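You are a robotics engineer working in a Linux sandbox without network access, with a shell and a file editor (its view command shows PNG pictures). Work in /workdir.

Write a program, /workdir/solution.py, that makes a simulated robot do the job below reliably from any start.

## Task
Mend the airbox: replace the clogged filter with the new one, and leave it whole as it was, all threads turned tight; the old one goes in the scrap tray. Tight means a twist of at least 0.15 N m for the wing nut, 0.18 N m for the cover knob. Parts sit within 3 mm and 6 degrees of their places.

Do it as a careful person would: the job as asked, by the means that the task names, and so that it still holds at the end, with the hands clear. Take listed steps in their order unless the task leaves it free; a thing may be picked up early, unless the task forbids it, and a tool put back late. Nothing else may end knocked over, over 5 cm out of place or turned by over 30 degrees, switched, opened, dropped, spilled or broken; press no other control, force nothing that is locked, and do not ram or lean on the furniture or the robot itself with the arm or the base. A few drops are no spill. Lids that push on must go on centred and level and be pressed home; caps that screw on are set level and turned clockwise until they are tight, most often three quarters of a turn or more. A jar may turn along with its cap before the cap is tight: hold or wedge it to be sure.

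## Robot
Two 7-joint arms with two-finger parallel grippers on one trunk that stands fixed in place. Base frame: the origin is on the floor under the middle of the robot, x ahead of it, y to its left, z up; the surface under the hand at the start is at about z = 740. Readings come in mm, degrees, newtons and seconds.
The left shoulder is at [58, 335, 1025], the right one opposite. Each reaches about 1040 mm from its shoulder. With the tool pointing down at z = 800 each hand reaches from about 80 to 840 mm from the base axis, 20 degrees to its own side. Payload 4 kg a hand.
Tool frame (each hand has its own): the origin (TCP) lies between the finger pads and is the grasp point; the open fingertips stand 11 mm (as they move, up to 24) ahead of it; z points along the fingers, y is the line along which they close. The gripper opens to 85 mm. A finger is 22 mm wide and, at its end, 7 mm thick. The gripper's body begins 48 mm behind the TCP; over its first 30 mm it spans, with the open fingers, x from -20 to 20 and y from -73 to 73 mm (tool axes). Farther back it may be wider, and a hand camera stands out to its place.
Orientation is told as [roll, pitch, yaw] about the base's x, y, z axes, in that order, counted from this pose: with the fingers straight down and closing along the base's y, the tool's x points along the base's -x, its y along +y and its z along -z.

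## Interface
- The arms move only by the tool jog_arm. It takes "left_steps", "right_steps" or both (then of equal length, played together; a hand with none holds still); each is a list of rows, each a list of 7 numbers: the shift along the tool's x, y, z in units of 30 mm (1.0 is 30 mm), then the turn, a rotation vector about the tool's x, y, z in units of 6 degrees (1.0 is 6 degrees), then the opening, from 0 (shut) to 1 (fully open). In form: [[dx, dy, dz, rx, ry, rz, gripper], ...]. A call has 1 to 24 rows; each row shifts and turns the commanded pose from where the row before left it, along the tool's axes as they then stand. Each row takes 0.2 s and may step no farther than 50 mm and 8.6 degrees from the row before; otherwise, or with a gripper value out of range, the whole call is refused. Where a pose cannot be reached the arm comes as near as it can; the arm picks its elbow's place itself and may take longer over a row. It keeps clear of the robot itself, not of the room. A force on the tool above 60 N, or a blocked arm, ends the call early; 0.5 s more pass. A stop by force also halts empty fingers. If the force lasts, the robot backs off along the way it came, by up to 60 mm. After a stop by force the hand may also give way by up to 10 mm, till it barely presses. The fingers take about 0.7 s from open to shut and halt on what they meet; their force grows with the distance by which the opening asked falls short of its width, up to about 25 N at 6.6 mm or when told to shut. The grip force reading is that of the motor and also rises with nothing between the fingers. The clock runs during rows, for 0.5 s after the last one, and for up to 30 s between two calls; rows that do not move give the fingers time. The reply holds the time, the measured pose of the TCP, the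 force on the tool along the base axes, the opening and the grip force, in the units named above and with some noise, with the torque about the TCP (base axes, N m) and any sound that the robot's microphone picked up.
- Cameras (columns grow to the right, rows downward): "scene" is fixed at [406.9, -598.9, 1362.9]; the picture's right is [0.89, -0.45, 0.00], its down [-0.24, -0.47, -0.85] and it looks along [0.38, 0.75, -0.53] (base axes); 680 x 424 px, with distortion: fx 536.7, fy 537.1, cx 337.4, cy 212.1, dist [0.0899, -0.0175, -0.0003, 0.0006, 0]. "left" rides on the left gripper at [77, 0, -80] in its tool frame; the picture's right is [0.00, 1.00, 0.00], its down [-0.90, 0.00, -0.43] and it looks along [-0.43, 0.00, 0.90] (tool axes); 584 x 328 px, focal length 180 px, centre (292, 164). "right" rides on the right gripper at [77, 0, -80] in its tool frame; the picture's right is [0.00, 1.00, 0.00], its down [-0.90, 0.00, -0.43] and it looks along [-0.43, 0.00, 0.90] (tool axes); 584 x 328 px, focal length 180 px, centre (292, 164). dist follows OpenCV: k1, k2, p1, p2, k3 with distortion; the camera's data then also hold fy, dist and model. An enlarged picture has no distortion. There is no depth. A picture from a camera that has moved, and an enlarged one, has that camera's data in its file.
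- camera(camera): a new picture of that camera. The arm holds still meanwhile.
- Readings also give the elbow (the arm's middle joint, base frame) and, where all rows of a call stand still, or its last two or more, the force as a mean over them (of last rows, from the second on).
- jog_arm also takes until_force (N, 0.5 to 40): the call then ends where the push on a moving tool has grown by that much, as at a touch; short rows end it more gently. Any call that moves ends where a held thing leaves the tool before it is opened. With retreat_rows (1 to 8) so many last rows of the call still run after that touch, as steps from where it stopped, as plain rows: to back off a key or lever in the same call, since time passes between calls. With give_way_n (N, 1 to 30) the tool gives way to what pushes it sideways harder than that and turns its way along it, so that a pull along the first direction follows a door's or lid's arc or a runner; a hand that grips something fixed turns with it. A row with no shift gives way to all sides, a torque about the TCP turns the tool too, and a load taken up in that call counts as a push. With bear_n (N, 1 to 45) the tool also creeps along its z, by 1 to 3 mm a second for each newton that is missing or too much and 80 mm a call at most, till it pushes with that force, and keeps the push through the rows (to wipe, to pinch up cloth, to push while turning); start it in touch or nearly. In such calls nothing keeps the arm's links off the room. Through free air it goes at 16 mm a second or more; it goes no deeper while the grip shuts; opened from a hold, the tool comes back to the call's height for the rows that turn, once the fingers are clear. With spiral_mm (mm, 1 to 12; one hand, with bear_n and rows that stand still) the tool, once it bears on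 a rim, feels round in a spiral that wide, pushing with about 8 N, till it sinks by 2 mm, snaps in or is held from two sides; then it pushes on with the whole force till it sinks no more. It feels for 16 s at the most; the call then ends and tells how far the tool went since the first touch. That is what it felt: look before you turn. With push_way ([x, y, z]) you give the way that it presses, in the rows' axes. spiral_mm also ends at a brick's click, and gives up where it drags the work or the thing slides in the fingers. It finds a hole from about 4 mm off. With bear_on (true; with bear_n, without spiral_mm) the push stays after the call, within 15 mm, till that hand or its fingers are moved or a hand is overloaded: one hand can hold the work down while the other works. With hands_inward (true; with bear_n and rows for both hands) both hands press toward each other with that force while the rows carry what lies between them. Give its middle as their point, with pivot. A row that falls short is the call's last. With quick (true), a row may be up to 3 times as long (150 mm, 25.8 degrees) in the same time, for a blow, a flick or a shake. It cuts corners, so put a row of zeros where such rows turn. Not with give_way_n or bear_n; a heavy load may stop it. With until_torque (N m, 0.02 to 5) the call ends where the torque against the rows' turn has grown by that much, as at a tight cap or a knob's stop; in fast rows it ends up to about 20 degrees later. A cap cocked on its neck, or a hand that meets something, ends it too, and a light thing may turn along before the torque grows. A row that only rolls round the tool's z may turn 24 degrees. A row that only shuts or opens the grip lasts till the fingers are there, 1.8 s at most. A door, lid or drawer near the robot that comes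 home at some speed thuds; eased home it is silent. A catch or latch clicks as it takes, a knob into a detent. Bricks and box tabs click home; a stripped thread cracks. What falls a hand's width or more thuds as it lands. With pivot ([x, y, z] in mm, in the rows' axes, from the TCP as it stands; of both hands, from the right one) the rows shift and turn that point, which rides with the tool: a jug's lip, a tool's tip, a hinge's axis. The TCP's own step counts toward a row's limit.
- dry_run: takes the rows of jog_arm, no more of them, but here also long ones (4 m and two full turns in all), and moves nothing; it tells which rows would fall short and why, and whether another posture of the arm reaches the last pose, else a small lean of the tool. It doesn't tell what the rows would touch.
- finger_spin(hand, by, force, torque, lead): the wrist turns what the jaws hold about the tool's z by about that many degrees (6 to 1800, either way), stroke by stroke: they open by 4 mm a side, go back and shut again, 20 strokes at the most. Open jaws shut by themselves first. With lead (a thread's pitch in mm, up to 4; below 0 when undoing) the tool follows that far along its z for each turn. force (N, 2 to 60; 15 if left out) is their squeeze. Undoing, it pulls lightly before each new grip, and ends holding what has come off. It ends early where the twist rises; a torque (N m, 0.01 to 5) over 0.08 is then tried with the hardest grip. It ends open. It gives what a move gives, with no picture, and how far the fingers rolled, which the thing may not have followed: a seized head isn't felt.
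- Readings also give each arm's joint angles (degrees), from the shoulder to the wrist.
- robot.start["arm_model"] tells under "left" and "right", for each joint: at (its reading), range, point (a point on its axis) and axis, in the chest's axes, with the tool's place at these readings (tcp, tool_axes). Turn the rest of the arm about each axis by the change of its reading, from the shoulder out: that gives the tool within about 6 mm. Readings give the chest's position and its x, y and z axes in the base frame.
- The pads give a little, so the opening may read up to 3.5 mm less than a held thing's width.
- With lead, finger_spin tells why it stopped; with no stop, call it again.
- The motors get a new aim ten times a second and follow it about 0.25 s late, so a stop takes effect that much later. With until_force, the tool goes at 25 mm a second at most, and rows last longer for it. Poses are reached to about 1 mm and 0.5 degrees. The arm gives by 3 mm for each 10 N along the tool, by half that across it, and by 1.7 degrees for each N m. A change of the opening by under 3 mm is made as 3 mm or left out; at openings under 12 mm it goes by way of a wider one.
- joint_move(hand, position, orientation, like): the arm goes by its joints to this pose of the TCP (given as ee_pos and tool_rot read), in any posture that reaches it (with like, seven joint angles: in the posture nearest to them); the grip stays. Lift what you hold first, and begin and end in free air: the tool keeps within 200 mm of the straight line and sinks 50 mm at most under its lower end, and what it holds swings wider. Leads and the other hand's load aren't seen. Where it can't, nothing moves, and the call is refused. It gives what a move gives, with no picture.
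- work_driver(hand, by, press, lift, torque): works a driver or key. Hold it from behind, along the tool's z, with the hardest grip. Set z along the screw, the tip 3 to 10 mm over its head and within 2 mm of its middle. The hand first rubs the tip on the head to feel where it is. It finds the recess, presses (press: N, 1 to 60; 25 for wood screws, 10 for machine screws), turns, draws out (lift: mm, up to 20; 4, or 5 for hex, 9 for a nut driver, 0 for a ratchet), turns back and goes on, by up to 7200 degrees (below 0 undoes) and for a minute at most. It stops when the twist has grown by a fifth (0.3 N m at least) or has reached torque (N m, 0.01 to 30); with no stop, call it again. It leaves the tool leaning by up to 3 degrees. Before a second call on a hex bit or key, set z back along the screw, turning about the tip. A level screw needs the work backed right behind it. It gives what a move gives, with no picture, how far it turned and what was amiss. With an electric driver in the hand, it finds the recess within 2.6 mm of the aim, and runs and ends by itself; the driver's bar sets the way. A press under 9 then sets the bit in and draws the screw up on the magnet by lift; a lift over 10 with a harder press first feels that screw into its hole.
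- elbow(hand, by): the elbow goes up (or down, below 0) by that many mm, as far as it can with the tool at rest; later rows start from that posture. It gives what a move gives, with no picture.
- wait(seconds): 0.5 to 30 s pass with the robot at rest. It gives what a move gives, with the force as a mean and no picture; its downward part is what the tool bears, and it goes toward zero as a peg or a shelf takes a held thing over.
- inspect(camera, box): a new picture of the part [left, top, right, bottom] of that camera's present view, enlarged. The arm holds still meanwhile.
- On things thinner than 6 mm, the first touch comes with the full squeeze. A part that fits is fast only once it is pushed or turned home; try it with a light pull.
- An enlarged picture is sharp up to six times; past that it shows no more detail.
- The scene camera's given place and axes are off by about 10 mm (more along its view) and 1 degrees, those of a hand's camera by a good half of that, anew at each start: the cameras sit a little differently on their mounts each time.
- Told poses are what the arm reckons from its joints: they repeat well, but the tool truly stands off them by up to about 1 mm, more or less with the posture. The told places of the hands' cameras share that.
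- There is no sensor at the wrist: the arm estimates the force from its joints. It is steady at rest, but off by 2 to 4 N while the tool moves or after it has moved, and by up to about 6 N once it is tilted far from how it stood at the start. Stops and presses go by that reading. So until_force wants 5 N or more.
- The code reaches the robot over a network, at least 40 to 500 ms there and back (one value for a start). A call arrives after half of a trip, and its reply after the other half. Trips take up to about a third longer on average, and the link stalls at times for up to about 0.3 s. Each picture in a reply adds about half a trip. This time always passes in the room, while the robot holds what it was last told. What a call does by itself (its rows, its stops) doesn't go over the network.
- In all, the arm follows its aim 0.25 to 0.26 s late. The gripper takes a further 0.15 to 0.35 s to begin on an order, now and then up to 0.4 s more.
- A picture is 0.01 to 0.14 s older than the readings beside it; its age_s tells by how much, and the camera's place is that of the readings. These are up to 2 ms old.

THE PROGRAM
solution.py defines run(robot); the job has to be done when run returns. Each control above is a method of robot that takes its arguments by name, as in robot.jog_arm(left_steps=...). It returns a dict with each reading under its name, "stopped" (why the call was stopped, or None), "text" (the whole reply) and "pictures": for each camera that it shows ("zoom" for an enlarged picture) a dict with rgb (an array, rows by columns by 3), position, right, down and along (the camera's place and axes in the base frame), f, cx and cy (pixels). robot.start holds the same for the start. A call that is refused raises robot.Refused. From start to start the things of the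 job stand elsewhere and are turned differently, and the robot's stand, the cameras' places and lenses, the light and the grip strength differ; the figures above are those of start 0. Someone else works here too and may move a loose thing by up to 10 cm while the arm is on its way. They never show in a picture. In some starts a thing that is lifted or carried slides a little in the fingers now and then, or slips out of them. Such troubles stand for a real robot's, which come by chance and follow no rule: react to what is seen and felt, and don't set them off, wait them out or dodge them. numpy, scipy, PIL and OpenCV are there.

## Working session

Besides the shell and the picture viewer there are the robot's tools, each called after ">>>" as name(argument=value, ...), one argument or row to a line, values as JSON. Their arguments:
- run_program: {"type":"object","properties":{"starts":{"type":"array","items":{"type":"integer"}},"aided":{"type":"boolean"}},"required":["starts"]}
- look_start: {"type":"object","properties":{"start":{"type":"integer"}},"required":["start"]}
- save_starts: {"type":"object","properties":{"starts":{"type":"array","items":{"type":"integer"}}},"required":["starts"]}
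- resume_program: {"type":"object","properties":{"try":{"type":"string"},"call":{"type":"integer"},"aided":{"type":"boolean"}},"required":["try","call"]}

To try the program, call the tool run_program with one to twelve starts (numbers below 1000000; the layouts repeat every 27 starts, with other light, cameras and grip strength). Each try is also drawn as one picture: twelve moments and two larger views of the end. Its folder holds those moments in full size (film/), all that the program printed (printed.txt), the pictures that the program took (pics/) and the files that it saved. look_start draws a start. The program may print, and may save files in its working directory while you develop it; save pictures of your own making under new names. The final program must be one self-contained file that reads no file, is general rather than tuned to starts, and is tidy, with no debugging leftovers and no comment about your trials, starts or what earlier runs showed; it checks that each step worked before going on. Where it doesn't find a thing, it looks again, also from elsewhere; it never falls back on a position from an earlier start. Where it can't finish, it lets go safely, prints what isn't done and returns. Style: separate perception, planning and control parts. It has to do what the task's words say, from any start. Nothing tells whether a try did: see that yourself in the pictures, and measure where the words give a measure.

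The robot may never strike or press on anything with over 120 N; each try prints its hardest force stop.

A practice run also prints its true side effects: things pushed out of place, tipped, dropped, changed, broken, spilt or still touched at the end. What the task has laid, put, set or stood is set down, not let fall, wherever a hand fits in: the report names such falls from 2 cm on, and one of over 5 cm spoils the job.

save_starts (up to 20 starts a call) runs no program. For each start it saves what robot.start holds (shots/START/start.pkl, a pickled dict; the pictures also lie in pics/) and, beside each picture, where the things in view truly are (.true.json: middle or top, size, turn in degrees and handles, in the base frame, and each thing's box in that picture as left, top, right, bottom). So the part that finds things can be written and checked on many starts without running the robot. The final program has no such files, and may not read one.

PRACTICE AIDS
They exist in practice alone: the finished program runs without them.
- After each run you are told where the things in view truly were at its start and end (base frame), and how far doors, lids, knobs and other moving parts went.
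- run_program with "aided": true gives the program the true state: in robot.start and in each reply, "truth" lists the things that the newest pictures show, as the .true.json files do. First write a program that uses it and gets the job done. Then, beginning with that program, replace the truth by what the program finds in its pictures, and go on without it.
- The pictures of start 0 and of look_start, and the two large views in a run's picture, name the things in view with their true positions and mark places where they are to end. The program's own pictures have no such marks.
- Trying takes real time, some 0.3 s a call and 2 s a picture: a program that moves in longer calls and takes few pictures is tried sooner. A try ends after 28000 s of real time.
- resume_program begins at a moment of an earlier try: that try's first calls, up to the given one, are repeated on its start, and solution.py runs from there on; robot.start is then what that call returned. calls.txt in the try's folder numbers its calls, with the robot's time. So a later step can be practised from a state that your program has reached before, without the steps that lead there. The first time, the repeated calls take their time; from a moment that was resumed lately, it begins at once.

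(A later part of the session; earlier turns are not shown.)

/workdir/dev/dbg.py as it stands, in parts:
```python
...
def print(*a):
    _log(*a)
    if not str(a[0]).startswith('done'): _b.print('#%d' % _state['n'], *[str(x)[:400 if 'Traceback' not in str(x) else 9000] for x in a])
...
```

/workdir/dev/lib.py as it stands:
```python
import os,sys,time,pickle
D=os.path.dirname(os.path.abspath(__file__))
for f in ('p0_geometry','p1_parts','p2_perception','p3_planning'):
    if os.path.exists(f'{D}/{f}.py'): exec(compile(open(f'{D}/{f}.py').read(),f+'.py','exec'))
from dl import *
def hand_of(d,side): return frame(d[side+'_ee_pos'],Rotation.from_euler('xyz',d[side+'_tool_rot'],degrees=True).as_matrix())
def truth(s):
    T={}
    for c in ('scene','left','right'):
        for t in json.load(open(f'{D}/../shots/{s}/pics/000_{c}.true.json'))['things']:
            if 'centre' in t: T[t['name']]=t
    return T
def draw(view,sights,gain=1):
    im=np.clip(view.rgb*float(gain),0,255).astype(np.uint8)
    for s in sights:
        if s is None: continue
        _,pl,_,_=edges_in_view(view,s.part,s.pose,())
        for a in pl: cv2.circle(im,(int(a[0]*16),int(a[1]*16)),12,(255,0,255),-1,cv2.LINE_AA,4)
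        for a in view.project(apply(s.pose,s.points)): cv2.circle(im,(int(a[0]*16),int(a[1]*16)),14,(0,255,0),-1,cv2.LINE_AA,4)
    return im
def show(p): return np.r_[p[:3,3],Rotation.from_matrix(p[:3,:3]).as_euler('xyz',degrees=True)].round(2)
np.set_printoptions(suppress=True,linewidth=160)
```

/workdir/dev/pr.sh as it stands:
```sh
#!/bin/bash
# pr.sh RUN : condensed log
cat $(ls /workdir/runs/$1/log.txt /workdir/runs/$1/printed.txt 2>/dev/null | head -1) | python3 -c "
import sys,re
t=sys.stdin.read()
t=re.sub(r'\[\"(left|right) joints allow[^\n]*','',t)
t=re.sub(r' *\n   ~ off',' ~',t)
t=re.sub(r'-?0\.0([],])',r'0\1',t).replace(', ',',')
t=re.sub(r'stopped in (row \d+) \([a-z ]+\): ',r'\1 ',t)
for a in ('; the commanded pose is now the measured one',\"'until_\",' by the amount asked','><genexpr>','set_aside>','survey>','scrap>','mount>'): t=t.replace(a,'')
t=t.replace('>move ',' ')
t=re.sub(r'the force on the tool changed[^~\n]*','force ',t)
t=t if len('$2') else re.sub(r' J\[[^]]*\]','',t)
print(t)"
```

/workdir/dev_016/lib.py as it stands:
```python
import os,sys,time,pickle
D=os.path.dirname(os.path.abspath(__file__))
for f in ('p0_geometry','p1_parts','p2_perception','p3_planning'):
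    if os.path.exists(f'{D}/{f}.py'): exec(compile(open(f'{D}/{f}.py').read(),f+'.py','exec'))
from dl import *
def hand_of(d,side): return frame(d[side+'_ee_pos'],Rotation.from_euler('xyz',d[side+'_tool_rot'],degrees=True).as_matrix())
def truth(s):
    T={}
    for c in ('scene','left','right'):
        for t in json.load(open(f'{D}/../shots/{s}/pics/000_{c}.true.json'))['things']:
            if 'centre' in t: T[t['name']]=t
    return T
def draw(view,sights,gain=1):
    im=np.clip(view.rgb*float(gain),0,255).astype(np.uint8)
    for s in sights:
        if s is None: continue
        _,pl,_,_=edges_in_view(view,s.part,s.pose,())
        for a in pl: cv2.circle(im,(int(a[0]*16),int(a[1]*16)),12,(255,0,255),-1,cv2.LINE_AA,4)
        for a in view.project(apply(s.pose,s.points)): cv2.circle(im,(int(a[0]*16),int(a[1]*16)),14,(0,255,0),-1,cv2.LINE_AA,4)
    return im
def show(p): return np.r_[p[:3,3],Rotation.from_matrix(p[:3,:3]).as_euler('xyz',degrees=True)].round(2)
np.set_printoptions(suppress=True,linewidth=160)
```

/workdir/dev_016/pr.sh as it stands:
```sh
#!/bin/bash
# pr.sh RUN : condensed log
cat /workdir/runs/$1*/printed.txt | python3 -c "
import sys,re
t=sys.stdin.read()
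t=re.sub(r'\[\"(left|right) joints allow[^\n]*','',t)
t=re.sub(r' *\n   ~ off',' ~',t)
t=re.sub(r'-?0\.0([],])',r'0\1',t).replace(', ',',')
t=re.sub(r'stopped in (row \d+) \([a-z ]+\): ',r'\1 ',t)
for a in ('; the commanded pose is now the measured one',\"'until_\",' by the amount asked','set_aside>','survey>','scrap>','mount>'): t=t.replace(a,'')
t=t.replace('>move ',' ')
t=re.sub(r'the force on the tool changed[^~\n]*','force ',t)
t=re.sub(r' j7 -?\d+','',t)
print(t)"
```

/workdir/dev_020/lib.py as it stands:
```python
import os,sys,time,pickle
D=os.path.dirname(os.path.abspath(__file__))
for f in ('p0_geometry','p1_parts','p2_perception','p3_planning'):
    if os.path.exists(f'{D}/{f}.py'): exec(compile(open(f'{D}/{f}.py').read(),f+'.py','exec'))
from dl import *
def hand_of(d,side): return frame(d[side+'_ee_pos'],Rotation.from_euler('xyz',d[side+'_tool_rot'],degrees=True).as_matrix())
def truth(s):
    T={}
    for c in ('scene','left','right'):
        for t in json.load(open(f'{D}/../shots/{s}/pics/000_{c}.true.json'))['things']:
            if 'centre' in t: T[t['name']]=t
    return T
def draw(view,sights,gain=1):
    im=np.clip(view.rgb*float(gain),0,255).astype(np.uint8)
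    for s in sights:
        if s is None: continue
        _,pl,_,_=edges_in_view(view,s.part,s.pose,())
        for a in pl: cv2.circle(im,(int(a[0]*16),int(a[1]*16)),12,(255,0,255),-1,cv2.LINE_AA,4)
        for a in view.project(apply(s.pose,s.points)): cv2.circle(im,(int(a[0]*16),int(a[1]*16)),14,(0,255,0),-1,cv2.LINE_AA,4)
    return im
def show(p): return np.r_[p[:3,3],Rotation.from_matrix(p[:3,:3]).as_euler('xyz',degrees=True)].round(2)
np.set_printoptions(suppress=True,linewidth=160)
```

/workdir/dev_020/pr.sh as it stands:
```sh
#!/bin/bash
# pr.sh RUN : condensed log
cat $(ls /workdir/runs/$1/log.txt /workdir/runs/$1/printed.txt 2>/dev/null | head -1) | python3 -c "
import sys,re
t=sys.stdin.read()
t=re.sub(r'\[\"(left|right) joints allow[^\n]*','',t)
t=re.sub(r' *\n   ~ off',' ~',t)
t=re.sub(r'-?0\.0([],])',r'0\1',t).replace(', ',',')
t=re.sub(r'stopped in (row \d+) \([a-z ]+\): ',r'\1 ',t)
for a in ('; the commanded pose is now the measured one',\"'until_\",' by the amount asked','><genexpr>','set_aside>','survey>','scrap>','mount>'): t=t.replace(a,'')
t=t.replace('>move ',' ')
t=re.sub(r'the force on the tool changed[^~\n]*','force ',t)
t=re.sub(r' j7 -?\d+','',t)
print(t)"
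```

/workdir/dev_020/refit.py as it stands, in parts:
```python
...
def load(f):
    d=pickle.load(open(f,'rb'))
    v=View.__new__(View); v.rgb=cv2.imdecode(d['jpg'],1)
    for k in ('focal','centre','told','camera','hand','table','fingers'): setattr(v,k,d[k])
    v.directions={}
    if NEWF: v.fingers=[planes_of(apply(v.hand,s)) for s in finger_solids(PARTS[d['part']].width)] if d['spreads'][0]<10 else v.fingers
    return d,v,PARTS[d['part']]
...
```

```bash
cd /workdir/dev && ./pr.sh 024_start3 | sed -n '/^#76 /,/^#86 /p' | cut -c1-220; echo; ./pr.sh 024_start6 | awk '/mount|^done: fit the cover$/{f=1} f' | sed -n '/^done: fit the cover$/,$p' | cut -c1-230 | head -60
```

```text
#76 t166 l take_off>unscrew>lifts_off n3 d[0,0,5.3] r-0 g0  -> [650.4,0.1,905.4] [0.1,0,-89.2] F[-0.5,1.7,-2.3] Mz-0.17 w32.8 ~ [-0.2,0.2,0] [0.1,0,0.3] h 139.3
#77 t166 l take_off>shift n2 d[0,0,8.7] r-0 g0 {force': 15} -> [650.6,0,914.7] [0.2,-0.1,-89.2] F[-0.4,0.2,-1.4] Mz-0.19 w32.8 ~ [0,0.1,0.6] [0.2,-0.1,0.3] h 148.6
   LOC #78 take_off>check_hold cover knob ok shares [0.73,0.73,0.36] col 0.77 pose [650.58,0.08,887.32,0.16,0.34,-88.99] inhand [-0.44,-0.18,-27.1,0,0.43,0.14] TRUE [650,0] 887.0 -90.0 0
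#79 t172 l put_down>set_down>_tip>travel>go>follow n24 d[42.1,-9.3,-15.7] r-174 g0  -> [585.0,5.8,898.1] [0,0,96.9] F[0.2,0.1,0.1] Mz-0.12 w32.8 ~ [-0.4,-0.1,-0.3] [0,0,0.3] h 130.9
#80 t174 l put_down>set_down>_tip n4 d[0,0,0] r-0 g47  -> [585.1,5.8,898.3] [0,0,97.0] F[0.3,0.3,0.2] Mz-0.11 w46.7  ['heard: thud,thud,thud'] ~ [-0.3,-0.1,-0.1] [0,0,0.4] h 131.1
the cover knob was let fall for the experiment (edge); looking for it again
#81 t176 l back_off>open n2 d[0,0,0] r-0 g45  -> [585.1,5.8,898.3] [0,0,97.0] F[0.2,0.1,0.3] Mz-0.12 w44.0 ~ [-0.3,-0.1,-0.1] [0,0,0.4] 
#82 t177 l back_off>withdraw n4 d[0,0,40] r0 g45  -> [585.7,5.2,938.9] [0,0.1,97.0] F[1.0,1.8,-1.6] Mz0.01 w44.0 ~ [0.3,-0.7,0.5] [0,0.1,0.4] 
#83 t178 l back_off>withdraw n1 d[0,0,0] r0 g45  -> [585.7,5.2,938.3] [0,0,97.0] F[0.9,1.8,-1.4] Mz0.02 w44.0 ~ [0.3,-0.7,-0.1] [0,0,0.4] 
#84 t179 l recover>search>search>open n2 d[0,0,0] r-0 g85  -> [585.6,5.2,938.3] [0,0,97.0] F[1.0,1.9,-1.4] Mz0.04 w85.1 ~ [0.2,-0.7,-0.1] [0,0,0.4] 
#85 t181 l recover>search>search>hand_over>go_over>go n7 d[-0.3,0.3,5.8] r51 g85  -> [585.4,4.9,944.2] [0.1,0.1,148.2] F[0.5,1.7,-0.9] Mz-0.13 w85.1 ~ [0.1,-0.6,0] [0.1,0.1,0.2] 
#90 t187 l recover>search>search>hand_over>go_over>go n16 d[0,0,0] r115 g85  -> [585.4,5.9,943.3] [0.1,0.1,-96.6] F[0,0.2,-0.9] Mz-0.18 w85.1 ~ [0.1,0.4,-0.9] [0.1,0.1,0.4] 
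#95 t199 l recover>search>search>hand_over>go_over>go n24 d[0,0,0] r-178 g85  -> [585.2,4.9,943.7] [0,0.2,85.0] F[0.9,0.7,-0.8] Mz0.02 w85.1  
#96 t201 l recover>search>search>hand_over>go_over>go n7 d[0,0,0] r-52 g85  -> [585.3,5.6,943.9] [-0.2,-0.1,33.2] F[0,1.3,-1.2] Mz-0.13 w85.1 ~ [0,0.1,-0.3] [-0.2,-0.1,0.2] 
#101 t212 l recover>search>search>hand_over>go_over>go n23 d[0,0,0] r170 g85  -> [585.0,5.2,943.6] [0.1,0,-156.7] F[-1.0,2.4,0.3] Mz-0.05 w85.1 ~ [-0.3,-0.3,-0.6] [0.1,0,0.3] 
#106 t221 l recover>search>search>hand_over>go_over>go n16 d[-42.2,-19.5,0] r-113 g85  -> [640.2,1.2,943.6] [-0.1,-0.1,90.5] F[-0.6,1.4,0.6] Mz0.08 w85.1 ~ [0.2,0.6,-0.6] [-0.1,-0.1,0.4] 
#111 t227 l recover>search>search>hand_over>go_over>go n5 d[-12.1,179.4,0] r-10 g85  -> [460.6,-0.6,944.0] [0,0.1,80.4] F[0.1,2.1,-0.6] Mz-0.08 w85.1 ~ [0.6,-1.2,-0.2] [0,0.1,0.2] 
#116 t238 l recover>search>search>hand_over>go_over>go n7 d[175.9,-181.3,0] r25 g85  -> [639.0,180.2,943.8] [0,-0.2,105.2] F[0.4,2.5,-1.6] Mz-0.16 w85.1 ~ [-1.0,-0.4,-0.4] [0,-0.2,0.1] 
#121 t243 l recover>search>search>make_room_for>park>travel>go n10 d[356.2,38.4,85.9] r35 g85  -> [418.4,469.9,1030.1] [-0.1,0.1,140.6] F[0.9,1.7,1.0] Mz-0.04 w85.1 ~ [-1.6,-0.7,0] [-0.1,0.1,0.1] 
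#122 t249 r recover>search>search>hand_over>go_over>go n21 d[-252.0,-76.5,-85.9] r-155 g85  -> [640.4,-179.8,943.8] [0.1,-0.3,135.0] F[-1.0,0.6,-1.8] Mz0.01 w85.1 ~ [0,-0.3,-0.2] [0.1,-0.3,0.1] 
#127 t257 r recover>search>search>make_room_for>park>travel>go n10 d[-144.6,327.9,85.9] r-35 g85  -> [421.8,-469.5,1028.8] [-0.1,0.1,99.7] F[-1.0,-0.2,-0.6] Mz0.06 w85.1 ~ [1.4,-0.1,-1.1] [-0.1,0.1,0.1] 
#128 t260 l recover>search>search>hand_over>go_over>go n8 d[-260.8,118.6,-85.9] r-42 g85  -> [458.9,180.8,944.5] [0,0,99.4] F[-0.5,1.4,0.1] Mz-0.19 w85.1 ~ [-1.1,0.2,0.3] [0,0,0.5] 
#133 t269 l recover>search>search>hand_over>go_over>go n10 d[-354.3,-31.0,0] r-31 g85  -> [460.2,-178.8,944.4] [-0.1,-0.3,68.4] F[0.3,0.3,-0.5] Mz-0.13 w85.1 ~ [0.2,0.6,0.2] [-0.1,-0.3,0.4] 
#138 t281 l recover>search>search>hand_over>go_over>go n15 d[508.7,-204.0,0] r55 g85  -> [639.3,360,944.5] [-0.2,0.1,122.7] F[-0.1,2.0,-1.4] Mz-0.08 w85.1 ~ [-0.7,-0.6,0.3] [-0.2,0.1,0.2] 
#143 t285 l recover>search>search>make_room_for>park>travel>go n7 d[225.1,96.7,85.9] r18 g85  -> [419.1,469.7,1030.3] [0,0,140.6] F[-0.2,1.1,0.8] Mz-0.06 w85.1 ~ [-0.9,-0.9,0.2] [0,0,0.1] 
#144 t287 r recover>search>search>hand_over>go_over>go n7 d[39.5,-241.8,-85.9] r18 g85  -> [641.9,-358.8,942.1] [-0.1,-0.1,117.6] F[-0.2,0.8,-1.3] Mz-0.07 w85.1 ~ [1.5,0.6,-1.9] [-0.1,-0.1,0] 
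#149 t290 r recover>search>search>make_room_for>park>travel>go n7 d[-28.6,243.3,85.9] r-18 g85  -> [421.1,-469.5,1029.8] [-0.4,-0.1,99.8] F[1.5,0.3,-1.1] Mz-0.04 w85.1 ~ [0.8,0,-0.1] [-0.4,-0.1,0.2] 
#150 t292 l recover>search>search>hand_over>go_over>go n4 d[-106.4,47.8,-85.9] r-17 g85  -> [458.6,360.3,944.6] [0.1,0,123.7] F[1.0,0.8,-1.4] Mz-0.15 w85.1 ~ [-1.4,-0.3,0.4] [0.1,0,0.1] 
#155 t300 l recover>search>search>make_room_for>park>travel>go n4 d[109.7,-39.8,85.9] r17 g85  -> [418.4,469.3,1030.2] [0.1,0,140.7] F[-0.1,0.9,-0.4] Mz-0.05 w85.1 ~ [-1.6,-1.3,0.1] [0.1,0,0.2] 
#156 t302 r recover>search>search>hand_over>go_over>go n4 d[94.5,-68.4,-85.9] r17 g85  -> [461.1,-360.2,944.1] [-0.1,0,116.5] F[0.7,-1.1,-1.4] Mz0.07 w85.1 ~ [0.8,-0.7,0.1] [-0.1,0,0] 
#161 t312 r recover>search>search>make_room_for>park>travel>go n4 d[-89.2,75.2,85.9] r-17 g85  -> [421.3,-470,1029.0] [-0.2,-0.1,99.7] F[-0.9,0.6,0] Mz-0.10 w85.1 ~ [0.9,-0.5,-0.8] [-0.2,-0.1,0.1] 
#162 t314 l recover>search>search>hand_over>go_over>go n7 d[-123.6,-195.0,-85.9] r-1 g85  -> [638.7,540.8,943.9] [0.1,-0.3,139.7] F[0.5,1.8,0.3] Mz0.02 w85.1 ~ [-1.3,0.2,-0.3] [0.1,-0.3,0.3] 
#167 t317 l recover>search>search>make_room_for>park>travel>go n7 d[123.1,195.3,85.9] r1 g85  -> [418.2,469.2,1029.8] [-0.3,0.3,140.7] F[1.0,0,-0.2] Mz-0.21 w85.1 ~ [-1.8,-1.4,-0.3] [-0.3,0.3,0.2] 
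#168 t319 r recover>search>search>hand_over>go_over>go n7 d[-107.2,-204.5,-85.9] r1 g85  -> [641.5,-539.1,942.8] [0.3,0.1,100.7] F[-1.1,-0.4,0] Mz-0.08 w85.1 ~ [1.1,0.4,-1.1] [0.3,0.1,0.1] 
#173 t322 r recover>search>search>make_room_for>park>travel>go n7 d[107.7,204.2,85.9] r-1 g85  -> [421.3,-470.3,1029.1] [-0.1,-0.2,99.7] F[1.6,0.3,-1.5] Mz-0.04 w85.1 ~ [0.9,-0.8,-0.8] [-0.1,-0.2,0.1] 
#174 t324 l recover>search>search>hand_over>go_over>go n3 d[10.6,-79.9,-85.9] r7 g85  -> [457.9,539.4,945.1] [-0.1,0,147.4] F[0.1,2.1,0] Mz-0.20 w85.1 ~ [-2.1,-1.2,0.9] [-0.1,0,0.4] 
#179 t330 l recover>search>search>make_room_for>park>travel>go n3 d[-7.6,80.2,85.9] r-7 g85  -> [418.8,470.5,1030.5] [0,-0.2,140.6] F[0.1,1.5,-0.1] Mz-0.16 w85.1 ~ [-1.2,-0.2,0.4] [0,-0.2,0.1] 
#180 t331 r recover>search>search>hand_over>go_over>go n3 d[-74.5,-30.7,-85.9] r-7 g85  -> [461.5,-540.3,943.1] [0.3,-0.2,93.1] F[0.8,-0.3,-1.5] Mz-0.02 w85.1 ~ [1.1,-0.8,-0.9] [0.3,-0.2,0.1] 
#185 t339 r recover>search>search>make_room_for>park>travel>go n3 d[73.3,33.5,85.9] r7 g85  -> [421.1,-469.6,1030] [-0.1,-0.1,99.8] F[0.7,2.3,-2.4] Mz-0.03 w85.1 ~ [0.7,-0.1,0.2] [-0.1,-0.1,0.2] 
#186 t342 l recover>search>search>hand_over>go_over>go n14 d[-260.5,412.4,-85.9] r70 g85  -> [640.9,1.1,945.6] [-0.3,0.1,-149.5] F[0.9,2.0,-0.1] Mz-0.17 w85.1 ~ [0.9,0.4,1.4] [-0.3,0.1,0.4] 
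#191 t350 l recover>search>search>hand_over>go_over>go n5 d[161.4,-79.2,0] r-10 g85  -> [460,0.6,945.4] [0.2,0.2,-159.7] F[0.8,0.2,-0.2] Mz-0.14 w85.1 ~ [0,0,1.2] [0.2,0.2,0.1] 
#196 t361 l recover>search>search>hand_over>go_over>go n7 d[-245.0,-61.6,0] r25 g85  -> [639.5,180.2,946.0] [0.2,-0.1,-134.8] F[-0.3,0.7,-0.5] Mz0.01 w85.1 ~ [-0.5,-0.4,1.8] [0.2,-0.1,0.1] 
#201 t369 l recover>search>search>make_room_for>park>travel>go n10 d[-144.8,-327.7,85.9] r35 g85  -> [418.9,469.7,1031.2] [0,0.1,-99.5] F[0.2,0.5,-1.4] Mz-0.08 w85.1 ~ [-1.1,-0.9,1.1] [0,0.1,0] 
#202 t374 r recover>search>search>hand_over>go_over>go n21 d[-134.2,-225.6,-85.9] r155 g85  -> [641.0,-179.2,943.2] [0,-0.2,-105.1] F[-1.9,2.1,-0.4] Mz0.04 w85.1 ~ [0.6,0.3,-0.7] [0,-0.2,0] 
#207 t378 r recover>search>search>make_room_for>park>travel>go n10 d[356.2,-38.7,85.9] r-35 g85  -> [421.0,-470.6,1029.1] [-0.1,0.2,-140.6] F[1.1,1.9,-2.5] Mz0.07 w85.1 ~ [0.7,-1.1,-0.7] [-0.1,0.2,-0.2] 
#208 t380 l recover>search>search>hand_over>go_over>go n8 d[233.1,166.5,-85.9] r-42 g85  -> [459.8,180.5,945.7] [0.1,-0.1,-140.8] F[-0.4,1.1,-1.1] Mz-0.06 w85.1 ~ [-0.2,-0.1,1.5] [0.1,-0.1,0.3] 
#213 t391 l recover>search>search>hand_over>go_over>go n10 d[150.3,322.3,0] r-31 g85  -> [460.7,-178.5,945.2] [-0.1,0,-171.9] F[-0.4,3.7,1.2] Mz-0.20 w85.1 ~ [0.7,0.9,1.0] [-0.1,0,0.1] 
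#218 t403 l recover>search>search>hand_over>go_over>go n15 d[-431.0,-338.6,0] r55 g85  -> [639.0,360.4,945.4] [0,-0.3,-117.5] F[-0.2,2.1,-0.4] Mz-0.07 w85.1 ~ [-1.0,-0.2,1.2] [0,-0.3,0] 
#223 t406 l recover>search>search>make_room_for>park>travel>go n7 d[-28.8,-243.3,85.9] r18 g85  -> [419.6,469.8,1031.4] [-0.1,-0.1,-99.6] F[-1.1,0.9,-0.8] Mz0.03 w85.1 ~ [-0.4,-0.8,1.3] [-0.1,-0.1,-0.1] 
#224 t409 r recover>search>search>hand_over>go_over>go n7 d[-229.1,86.7,-85.9] r18 g85  -> [640.8,-360.6,943.4] [0.1,-0.1,-122.5] F[0,0,-1.6] Mz0.06 w85.1 ~ [0.5,-1.1,-0.5] [0.1,-0.1,-0.1] 
#229 t412 r recover>search>search>make_room_for>park>travel>go n7 d[225.0,-96.8,85.9] r-18 g85  -> [419.7,-471.2,1030.1] [-0.1,0.1,-140.2] F[0.7,1.0,-1.2] Mz0.02 w85.1 ~ [-0.6,-1.7,0.3] [-0.1,0.1,0.2] 
#230 t414 l recover>search>search>hand_over>go_over>go n4 d[94.6,68.3,-85.9] r-17 g85  -> [458.8,360.4,945.8] [0.1,-0.3,-116.3] F[0.4,1.2,-1.6] Mz-0.04 w85.1 ~ [-1.2,-0.2,1.6] [0.1,-0.3,0.1] 
#235 t423 l recover>search>search>make_room_for>park>travel>go n4 d[-89.3,-75.1,85.9] r17 g85  -> [418.7,470.2,1031.5] [0,-0.4,-99.2] F[-0.6,1.3,-0.3] Mz-0.13 w85.1 ~ [-1.3,-0.4,1.4] [0,-0.4,0.3] 
#236 t425 r recover>search>search>hand_over>go_over>go n4 d[-106.5,-47.6,-85.9] r17 g85  -> [460.8,-360.2,943.5] [-0.2,0,-123.3] F[0.8,0.7,-0.2] Mz0.07 w85.1 ~ [0.5,-0.7,-0.4] [-0.2,0,0.2] 
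#241 t432 r recover>search>search>make_room_for>park>travel>go n4 d[109.7,39.7,85.9] r-17 g85  -> [421.0,-469.5,1029.1] [0.1,0.1,-140.4] F[1.4,1.8,-1.0] Mz-0.19 w85.1 ~ [0.7,0,-0.7] [0.1,0.1,0] 
#242 t434 l recover>search>search>hand_over>go_over>go n7 d[-107.0,204.6,-85.9] r-1 g85  -> [639.1,541.5,945.0] [-0.2,-0.1,-100.2] F[-0.6,0.2,-1.5] Mz-0.08 w85.1 ~ [-0.9,0.9,0.8] [-0.2,-0.1,0.4] 
#247 t438 l recover>search>search>make_room_for>park>travel>go n7 d[107.6,-204.3,85.9] r1 g85  -> [418.7,470.8,1030.8] [0,-0.2,-99.7] F[-0.4,2.6,0.1] Mz-0.13 w85.1 ~ [-1.3,0.2,0.7] [0,-0.2,-0.2] 
#248 t440 r recover>search>search>hand_over>go_over>go n7 d[-123.5,195.1,-85.9] r1 g85  -> [641.4,-539.1,943.5] [0,-0.3,-139.4] F[0.4,0.7,-1.6] Mz-0.05 w85.1 ~ [1.1,0.4,-0.4] [0,-0.3,0] 
#253 t443 r recover>search>search>make_room_for>park>travel>go n7 d[123.0,-195.4,85.9] r-1 g85  -> [420.1,-469.6,1029.3] [0.3,0.3,-140.3] F[-0.3,-0.5,-0.9] Mz0.14 w85.1 ~ [-0.2,-0.1,-0.5] [0.3,0.3,0.1] 
#254 t444 l recover>search>search>hand_over>go_over>go n3 d[-74.5,30.7,-85.9] r7 g85  -> [458.5,540.7,945.1] [-0.5,-0.2,-92.6] F[-0.5,0.7,0.8] Mz-0.13 w85.1 ~ [-1.5,0.1,0.9] [-0.5,-0.2,0.4] 
#259 t453 l recover>search>search>make_room_for>park>travel>go n3 d[73.3,-33.6,85.9] r-7 g85  -> [418.6,470.5,1031.8] [0.2,0,-99.4] F[0.8,3.2,-1.0] Mz-0.20 w85.1 ~ [-1.4,-0.1,1.7] [0.2,0,0.1] 
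#260 t455 r recover>search>search>hand_over>go_over>go n3 d[10.7,79.9,-85.9] r-7 g85  -> [461.3,-539.0,944.5] [0.2,-0.2,-146.6] F[0.1,0.6,-1.0] Mz-0.05 w85.1 ~ [1.0,0.5,0.6] [0.2,-0.2,0.4] 
stopping: the cover knob is lost
not done: take off the cover knob; take off the cover; take off the wing nut; take off the sealing plate; put the clogged filter in the tray; fit the new filter; fit the sealing plate; fit the wing nut; fit the cover; fi
real seconds 489


done: fit the cover
#680 t1243 l pick_up>open n2 d[0,0,0] r-0 g52  -> [565.8,423.7,912.4] [-0.1,0,134.2] F[0.2,0.7,-1.3] Mz-0.05 w51.5 ~ [-0.1,-0.3,-0.6] [-0.1,0,-0.3] 
#681 t1244 l pick_up>find_on_table>travel>go n6 d[-97.7,179.2,-5.4] r15 g52  -> [526.3,223.3,906.6] [-0.2,-0.2,148.8] F[-0.1,0.1,-2.0] Mz0.07 w51.5 ~ [-1.2,0.3,-1.0] [-0.2,-0.2,-0.4] 
#682 t1245 l pick_up>find_on_table>travel>go n2 d[0,0,-77.6] r-0 g52  -> [526.0,223.2,829.8] [0,-0.2,148.7] F[-0.1,-0.7,0.5] Mz0.08 w51.5 ~ [-1.5,0.2,-0.2] [0,-0.2,-0.5] 
   LOC #683 pick_up>find_on_table>look cover knob ok shares [0.65,0.64,0.63] col 0.98 pose [527.95,222.01,735.68,0,0,29.42] TRUE [527.0,223.0] 740.0 30.0 180
#684 t1247 l pick_up>grasp>travel>go n1 d[-0.5,0.2,0] r0 g52  -> [526.5,222.6,829.8] [0,-0.1,149.2] F[-0.2,-0.5,0.1] Mz-0.01 w51.5 ~ [-1.4,0,-0.2] [0,-0.1,-0.2] 
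#685 t1248 l pick_up>grasp n2 d[0,0,-42.0] r0 g52  -> [527.0,222.1,787.5] [0,-0.1,149.2] F[-0.1,0.2,-0.6] Mz-0.03 w51.5 ~ [-0.9,-0.5,-0.5] [0,-0.1,-0.2] 
#686 t1249 l pick_up>grasp>close_in n5 d[0,0,-22.0] r0 g52 {force': 12} -> [526.2,223.2,765.0] [0,-0.1,149.2] F[-0.5,0.7,-1.0] Mz0.17 w51.5 ~ [-1.7,0.6,-1.0] [0,-0.1,-0.2] 
#687 t1250 l pick_up>grasp>close_in>settle n2 d[-1.1,-0.2,0.6] r-0 g52  -> [527.8,222.4,766.4] [0,-0.1,149.2] F[-0.9,1.3,-0.6] Mz0.06 w51.5 ~ [-0.6,0,0.1] [0,-0.1,-0.2] 
#688 t1252 l pick_up>grasp>close_in>shut_on n2 d[0,0,0] r-0 g0  -> [527.7,222.4,766.4] [0,-0.1,149.2] F[-1.0,1.3,-0.5] Mz0.05 w33.2 ~ [-0.7,0,0.1] [0,-0.1,-0.2] 
#689 t1253 l pick_up>shift n4 d[0,0,30] r-0 g0  -> [527.7,221.8,796.7] [0,0,149.2] F[0.1,0.9,-1.6] Mz-0.03 w33.2 ~ [-0.7,-0.6,0.4] [0,0,-0.2] h 30.3
   LOC #690 pick_up>check_hold cover knob ok shares [0.64,0.62,0.33] col 0.96 pose [528.0,221.32,765.94,0.02,-0.05,29.23] inhand [-0.07,-0.01,-30.74,0,0.02,-119.99] TRUE [527.0,222.0] 770.0 29.0 180
#691 t1258 l lower_onto_stud>lower_onto_stud>travel>go>follow n24 d[-105.8,-28.2,120.4] r158 g0  -> [561.6,412.1,917.4] [0,0.3,-53.3] F[-0.9,-0.3,0.1] Mz0.01 w33.2  
#692 t1259 l lower_onto_stud>lower_onto_stud>travel>go>follow n1 d[-6.0,10.5,2.0] r7 g0  -> [567.3,423.4,919.0] [-0.2,-0.1,-46.2] F[-0.6,0.1,0.1] Mz0.03 w33.2 ~ [1.4,-0.6,0.3] [-0.2,-0.1,-0.7] h 148.3
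   LOC #693 lower_onto_stud>lower_onto_stud>check_hold cover knob ok shares [0.67,0.65,0.51] col 0.88 pose [567.49,423.21,888.0,0.12,0.01,-166.11] inhand [0,0.1,-30.82,0,0.03,-119.98] TRUE [568.0,423.0] 893.0 -166.0 180
#694 t1260 l lower_onto_stud>lower_onto_stud n1 d[-0.1,-0.1,0.1] r-0 g0  -> [567.0,423.6,919.1] [-0.1,-0.1,-46.2] F[-0.9,-0.1,0.1] Mz0.02 w33.2 ~ [1.2,-0.4,0.3] [-0.1,-0.1,-0.7] h 148.3
#695 t1261 l lower_onto_stud>lower_onto_stud>lower>shift n2 d[0,0,-6.0] r0 g0 {force': 7} -> [566.4,423.1,913.2] [-0.1,-0.1,-46.2] F[-0.5,0,0.9] Mz0.06 w33.2 ~ [0.6,-0.9,0.4] [-0.1,-0.1,-0.7] h 142.4
#696 t1262 l lower_onto_stud>lower_onto_stud>settle n2 d[-0.7,0.1,-0.2] r0 g0  -> [566.3,424.5,913.5] [-0.1,-0.1,-46.2] F[-0.1,-0.2,0.8] Mz0.02 w33.2 ~ [0.7,0.2,0.8] [-0.1,-0.1,-0.7] h 142.7
#697 t1263 l lower_onto_stud>lower_onto_stud>settle n2 d[0,-0.4,-0.4] r0 g0  -> [566.0,424.4,912.3] [-0.1,-0.1,-46.2] F[-0.5,0.6,0.7] Mz0.03 w33.2 ~ [0.7,0.4,0] [-0.1,-0.1,-0.7] h 141.5
#698 t1264 l lower_onto_stud>lower_onto_stud>settle n2 d[0.1,-0.2,0.3] r0 g0  -> [566.3,423.3,913.2] [-0.1,-0.1,-46.2] F[-0.8,0.6,0.2] Mz-0.01 w33.2 ~ [1.1,-0.5,0.6] [-0.1,-0.1,-0.7] h 142.4
#699 t1265 l lower_onto_stud>lower_onto_stud>settle n2 d[-0.5,0.1,-0.2] r0 g0  -> [565.6,423.6,913.0] [-0.1,-0.1,-46.2] F[-0.7,0.1,-0.3] Mz0.13 w33.2 ~ [0.7,-0.6,0.6] [-0.1,-0.1,-0.7] h 142.2
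#700 t1268 l lower_onto_stud>lower_onto_stud>lower>shift n13 d[0,0,-12.6] r0 g0 {force': 7} -> [565.2,423.8,904.4] [0,0.2,-45.8] F[-1.0,0.9,0.4] Mz0.14 w33.2 STOP row 13 force ~ [0.3,-0.4,0] [0,0.2,-0.3] h 133.6
#701 t1270 l lower_onto_stud>lower_onto_stud>lower>shift n5 d[0,0,-4.6] r0 g0 {force': 7} -> [565.2,423.8,904.4] [0,0.2,-45.8] F[-0.7,0.8,0.5] Mz0.19 w33.2 STOP row 5 force ~ [0.3,-0.4,0] [0,0.2,-0.3] h 133.6
#702 t1276 l start_thread n24 d[-1.6,1.1,-2.0] r-192 g0  -> [567.7,424.5,904.7] [0,0.1,121.7] F[-0.4,0,2.9] Mz0.03 w33.2  
#703 t1277 l start_thread n6 d[-0.5,0.3,-0.1] r-48 g0  -> [567.5,423.8,904.6] [-0.1,0,73.7] F[-0.5,-0.5,2.8] Mz0.02 w33.2 ~ [1.1,0.2,2.4] [-0.1,-0.2,-0.5] h 133.8
#704 t1278 l start_thread>lifts_off n3 d[0,0,6.4] r-0 g0  -> [567.3,424.0,909.5] [0,0.1,73.8] F[0.5,-0.6,-0.7] Mz0.22 w33.2 ~ [0.9,0.4,0.9] [0,-0.1,-0.4] h 138.7
#705 t1282 l start_thread n12 d[0,0,0] r236 g0  -> [567.4,424.5,909.2] [0.1,0.1,-50.6] F[-0.5,1.3,-1.3] Mz0.15 w33.2 ~ [1.0,0.9,0.6] [0.3,0.2,-0.4] h 138.4
#706 t1285 l start_thread>lower>shift n12 d[0,0,-11.4] r-0 g0 {force': 7} -> [567.1,424.0,904.3] [0,0.2,-50.8] F[-0.8,1.6,-0.4] Mz0.13 w33.2 STOP row 11 force ~ [0.7,0.4,0] [0.2,0.3,-0.6] h 133.5
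#707 t1287 l start_thread>lower>shift n8 d[0,0,-7.1] r-0 g0 {force': 7} -> [567.1,423.9,904.3] [0.1,0.2,-50.8] F[-0.7,1.5,-0.6] Mz0.13 w33.2 STOP row 6 force ~ [0.7,0.3,0] [0.3,0.3,-0.6] h 133.5
#708 t1292 l start_thread n24 d[2.7,-2.3,-2.0] r-185 g0  -> [565.9,424.3,904.4] [-0.1,0.2,124.8] F[-1.5,0.2,2.8] Mz-0.01 w33.2  
#709 t1294 l start_thread n6 d[0.7,-0.8,-0.1] r-48 g0  -> [566.7,425.2,904.5] [0,0.3,76.9] F[-1.2,-0.3,3.2] Mz0.17 w33.2 ~ [1.5,0.1,2.3] [-0.1,0.1,-0.3] h 133.7
#710 t1295 l start_thread>lifts_off n3 d[0,0,6.3] r-0 g0  -> [565.8,425.0,908.5] [0,0.3,77.0] F[-0.2,-0.5,-1.5] Mz-0.03 w33.2 ~ [0.6,-0.1,0] [-0.1,0.1,-0.2] h 137.7
#711 t1300 l start_thread n12 d[0,0,0] r233 g0  -> [566.5,425.5,909.4] [-0.5,0.1,-50.4] F[-1.2,0.7,-1.3] Mz0.11 w33.2 ~ [1.3,0.4,0.9] [-0.3,0.1,-0.4] h 138.6
#712 t1302 l start_thread>lower>shift n12 d[0,0,-11.1] r0 g0 {force': 7} -> [566.1,425.6,904.1] [-0.5,0.1,-50.5] F[-1.1,0.1,-0.9] Mz0.25 w33.2 STOP row 11 force ~ [0.9,0.5,0] [-0.3,0.1,-0.5] h 133.3
#713 t1304 l start_thread>lower>shift n7 d[0,0,-6.7] r-0 g0 {force': 7} -> [566.2,425.6,904.1] [-0.5,0,-50.5] F[-1.1,0.1,-0.9] Mz0.24 w33.2 STOP row 5 force ~ [1.0,0.5,0] [-0.3,0,-0.5] h 133.3
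#714 t1309 l start_thread n24 d[4.4,4.0,-2.0] r-185 g0  -> [566.4,422.2,904.3] [-0.6,0.3,124.8] F[-0.7,-0.7,2.5] Mz0.16 w33.2  
#715 t1311 l start_thread n6 d[1.1,0.8,-0.1] r-48 g0  -> [565.5,423.2,904.5] [-0.7,-0.1,77.2] F[0.4,-1.1,2.6] Mz-0.03 w33.2 ~ [1.1,-0.1,2.5] [-0.2,-0.1,-0.3] h 133.7
#716 t1312 l start_thread>lifts_off n3 d[0,-0.1,6.5] r-0 g0  -> [565.0,423.9,909.2] [-0.5,-0.1,77.3] F[-0.9,-0.4,-0.8] Mz0.17 w33.2 ~ [0.6,0.6,0.7] [0,-0.1,-0.2] h 138.4
#717 t1316 l start_thread n12 d[0,0,0] r232 g0  -> [565.5,423.5,909.4] [0.5,-0.7,-50.5] F[0,-0.9,-1.2] Mz0.19 w33.2 ~ [1.1,0.2,0.9] [0.2,-0.3,-0.3] h 138.6
#718 t1319 l start_thread>lower>shift n12 d[-0.1,-0.1,-11.1] r-0 g0 {force': 7} -> [565.0,423.7,904.2] [0.4,-0.4,-50.7] F[0.3,-0.5,0.6] Mz0.05 w33.2 STOP row 10 force ~ [0.6,0.4,0] [0.1,0,-0.5] h 133.4
#719 t1321 l start_thread>lower>shift n7 d[0,0,-6.8] r-0 g0 {force': 7} -> [565.0,423.6,904.2] [0.4,-0.4,-50.7] F[0.5,-0.6,0.7] Mz0.06 w33.2 STOP row 5 force ~ [0.6,0.3,0] [0.1,0,-0.5] h 133.4
#720 t1326 l start_thread n24 d[-2.9,1.5,-2.0] r-185 g0  -> [567.1,424.8,904.3] [0.3,-0.4,124.8] F[0.4,-0.2,2.9] Mz0.05 w33.2  
#721 t1328 l start_thread n6 d[-0.8,0.2,-0.1] r-48 g0  -> [567.2,424.4,904.5] [0.5,-0.3,76.8] F[-0.8,-0.6,3.4] Mz-0.02 w33.2 ~ [0.4,0.8,2.4] [0.1,0.1,-0.5] h 133.7
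#722 t1329 l start_thread>lifts_off n3 d[0,0,6.4] r0 g0  -> [566.9,424.2,909.1] [0.6,-0.3,76.9] F[-0.4,0.5,-1.1] Mz0.06 w33.2 ~ [0.1,0.6,0.6] [0.2,0.1,-0.4] h 138.3
#723 t1334 l start_thread n12 d[0,0,0] r233 g0  -> [566.6,423.9,909.2] [0.2,0.7,-50.6] F[0,-0.6,-1.3] Mz0.06 w33.2 ~ [-0.2,0.3,0.7] [0.1,0.1,-0.4] h 138.4
#724 t1336 l start_thread>lower>shift n12 d[0.1,0,-11.3] r-0 g0 {force': 7} -> [566.6,424.0,904.4] [0.2,0.7,-50.7] F[-0.5,-0.1,-0.6] Mz0.15 w33.2 STOP row 11 force ~ [-0.2,0.4,0] [0.1,0.1,-0.5] h 133.6
#725 t1338 l start_thread>lower>shift n8 d[0.1,0,-7.2] r-0 g0 {force': 7} -> [566.7,424.0,904.4] [0.2,0.7,-50.7] F[-0.3,0.1,-0.9] Mz0.18 w33.2 STOP row 6 force ~ [-0.1,0.4,0] [0.1,0.1,-0.5] h 133.6
#726 t1343 l start_thread n24 d[1.5,-1.7,-2.0] r-185 g0  -> [565.6,424.4,904.4] [-0.1,0.6,125.0] F[-1.5,0.8,4.4] Mz0.09 w33.2  
#727 t1345 l start_thread n6 d[0.5,-0.5,-0.1] r-48 g0  -> [565.6,425.3,904.4] [0.3,0.6,76.8] F[-1.1,0.4,4.4] Mz0.02 w33.2 ~ [0.2,0.6,2.1] [0.1,-0.1,-0.5] h 133.6
#728 t1346 l start_thread>lifts_off n3 d[-0.1,0,6.1] r0 g0  -> [565.7,425.1,908.1] [0.4,0.7,76.9] F[-0.5,0.1,-0.7] Mz0.04 w33.2 ~ [0.3,0.4,-0.3] [0.2,0,-0.4] h 137.3
#729 t1351 l start_thread n12 d[0,0,0] r233 g0  -> [565.0,425.3,909.0] [-0.7,-0.2,-50.6] F[-1.1,-0.2,-1.3] Mz0.06 w33.2 ~ [-0.4,0.6,0.6] [0,0.1,-0.6] h 138.2
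#730 t1354 l start_thread>lower>shift n12 d[-0.1,0.1,-11.4] r-0 g0 {force': 7} -> [565.3,425.2,904.3] [-0.7,-0.2,-50.5] F[-1.3,0.3,-0.3] Mz0.11 w33.2 STOP row 11 force ~ [-0.1,0.5,0] [0,0.1,-0.5] h 133.5
#731 t1355 l start_thread>lower>shift n8 d[0,0.1,-7.3] r-0 g0 {force': 7} -> [565.3,425.2,904.3] [-0.7,-0.2,-50.5] F[-1.4,0.3,-0.4] Mz0.11 w33.2 STOP row 6 force ~ [-0.1,0.5,0] [0,0.1,-0.5] h 133.5
#732 t1361 l start_thread n24 d[0.8,4.2,-2.0] r-184 g0  -> [566.6,422.6,904.4] [-0.7,-0.2,124.9] F[-0.7,0.5,2.4] Mz-0.09 w33.2  
#733 t1362 l start_thread n6 d[0.3,1.0,-0.1] r-48 g0  -> [565.4,423.3,904.5] [-0.8,-0.2,77.0] F[-2.4,0.5,3.2] Mz0.10 w33.2 ~ [0.1,0.4,2.3] [-0.1,0,-0.5] h 133.7
#734 t1364 l start_thread>lifts_off n3 d[0,-0.1,6.3] r0 g0  -> [564.3,423.3,908.8] [-0.7,-0.2,77.0] F[-1.5,-0.1,-1.1] Mz0.29 w33.2 ~ [-1.0,0.4,0.3] [0,0,-0.5] h 138.0
#735 t1368 l start_thread n12 d[0,0,0] r232 g0  -> [564.8,422.8,909.3] [0.6,-0.5,-50.7] F[0.4,0,-0.2] Mz0.17 w33.2 ~ [-0.5,-0.1,0.8] [0,-0.1,-0.5] h 138.5
#736 t1371 l start_thread>lower>shift n12 d[-0.1,-0.1,-11.2] r-0 g0 {force': 7} -> [564.4,422.7,904.2] [0.6,-0.5,-50.8] F[-0.4,0.6,0] Mz0.19 w33.2 STOP row 11 force ~ [-0.9,-0.2,0] [0,-0.1,-0.6] h 133.4
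#737 t1372 l start_thread>lower>shift n7 d[-0.1,-0.1,-6.9] r-0 g0 {force': 7} -> [564.5,422.7,904.2] [0.6,-0.5,-50.8] F[-0.3,0.7,0.1] Mz0.22 w33.2 STOP row 5 force ~ [-0.8,-0.2,0] [0,-0.1,-0.6] h 133.4
stopping: the cover knob does not take its thread
```

View /workdir/runs/024_start6/film.png

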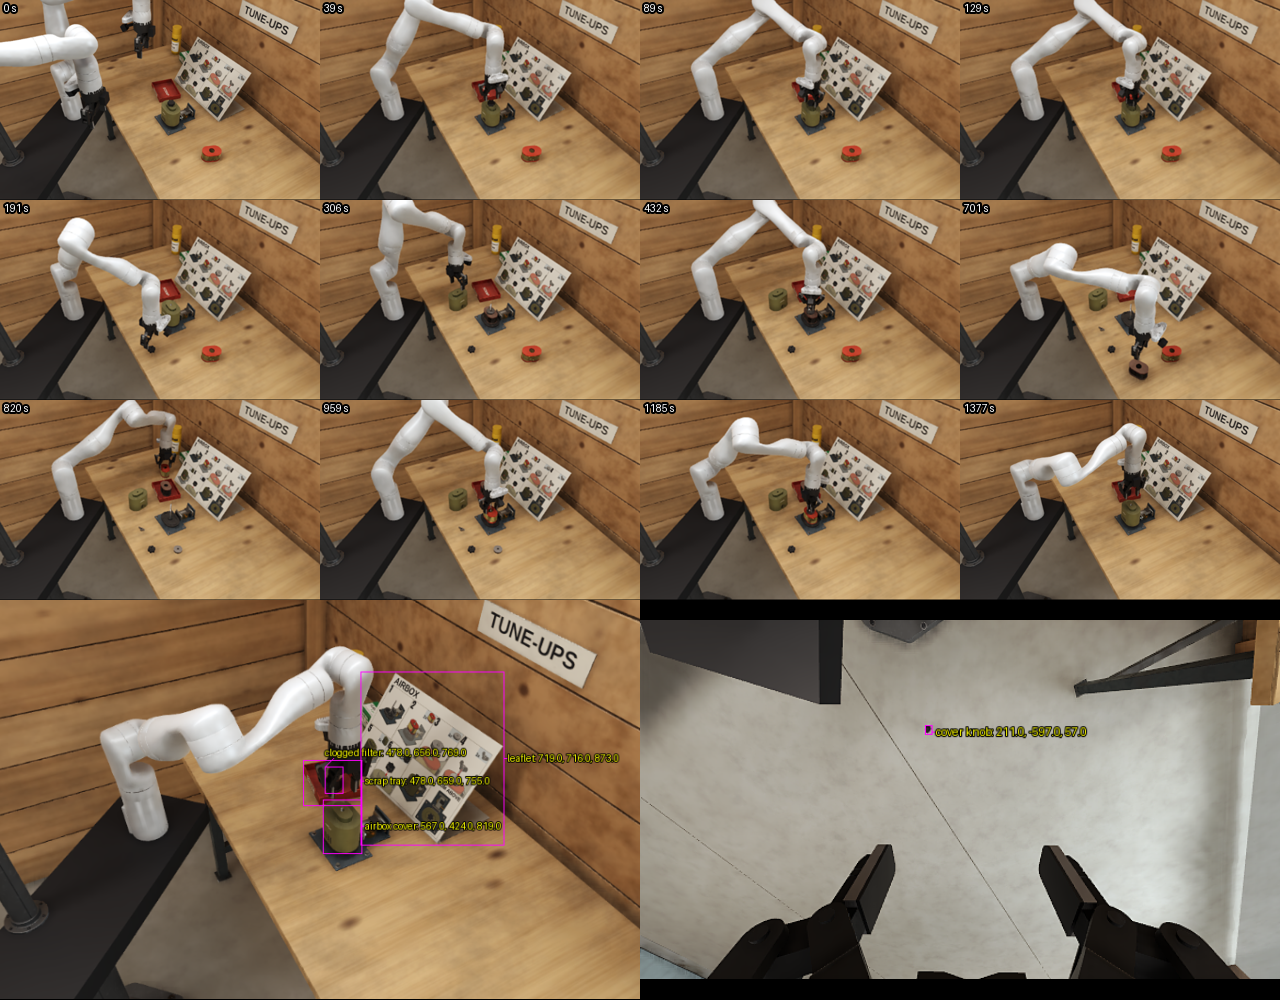

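```bash
cd /workdir/dev && grep -h 'CAL\|LOC' ../runs/024_start6/log.txt | grep -i knob | grep 'confirm\|CAL' | cut -c1-260 | sed -n 2,8p; cat > /tmp/v.py <<'E'
import sys; sys.path.insert(0,'/workdir/dev')
from refit import *
fs=sorted(glob.glob('/workdir/runs/024_start6/loc*k.pkl'))
ims=[]
for f in fs:
    d,v,p=load(f)
    if d['n'] in range(86,112) or d['n'] in (683,) : 
        ims.append(cv2.resize(np.clip(v.rgb*1.8,0,255).astype(np.uint8),(480,270))); print(d['n'],v.rgb.shape)
d,v,p=load(sorted(glob.glob('/workdir/runs/020_start2/loc*k.pkl'))[-4]); ims.append(cv2.resize(np.clip(v.rgb*1.8,0,255).astype(np.uint8),(480,270)))
ims=(ims+[ims[0]*0]*6)[:6]
cv2.imwrite('/tmp/v.png',np.vstack([np.hstack(ims[:3]),np.hstack(ims[3:])])[...,::-1])
E
python3 /tmp/v.py
```

```text
   LOC #97 recover>search>search>confirm cover knob ok shares [0.64, 0.63, 0.63] col 0.96 pose [528.22, 222.17, 735.85, -0.19, -0.34, 29.17] TRUE [527.0, 223.0] 740.0 30.0 180
   LOC #99 recover>search>search>confirm cover knob ok shares [0.63, 0.63, 0.63] col 0.84 pose [527.63, 222.86, 735.0, 0.02, -0.41, 29.15] TRUE [527.0, 223.0] 740.0 30.0 180
   LOC #102 recover>search>search>confirm cover knob ok shares [0.66, 0.65, 0.64] col 0.92 pose [527.46, 222.4, 735.34, 0.56, 0.07, 29.69] TRUE [527.0, 223.0] 740.0 30.0 180
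   CAL [-0.01, 0.17, 0.31, -0.01, -0.0, -0.0] {'cover knob': ([527.61, 222.41, 735.22, -0.12, 0.07, 29.2], [527.6, 222.4, 745.2], 0)} 0.63 TRUE [([527.0, 223.0, 750.0], 30.0, 180)]
97 (328, 584, 3)
99 (328, 584, 3)
102 (328, 584, 3)
683 (328, 584, 3)
```

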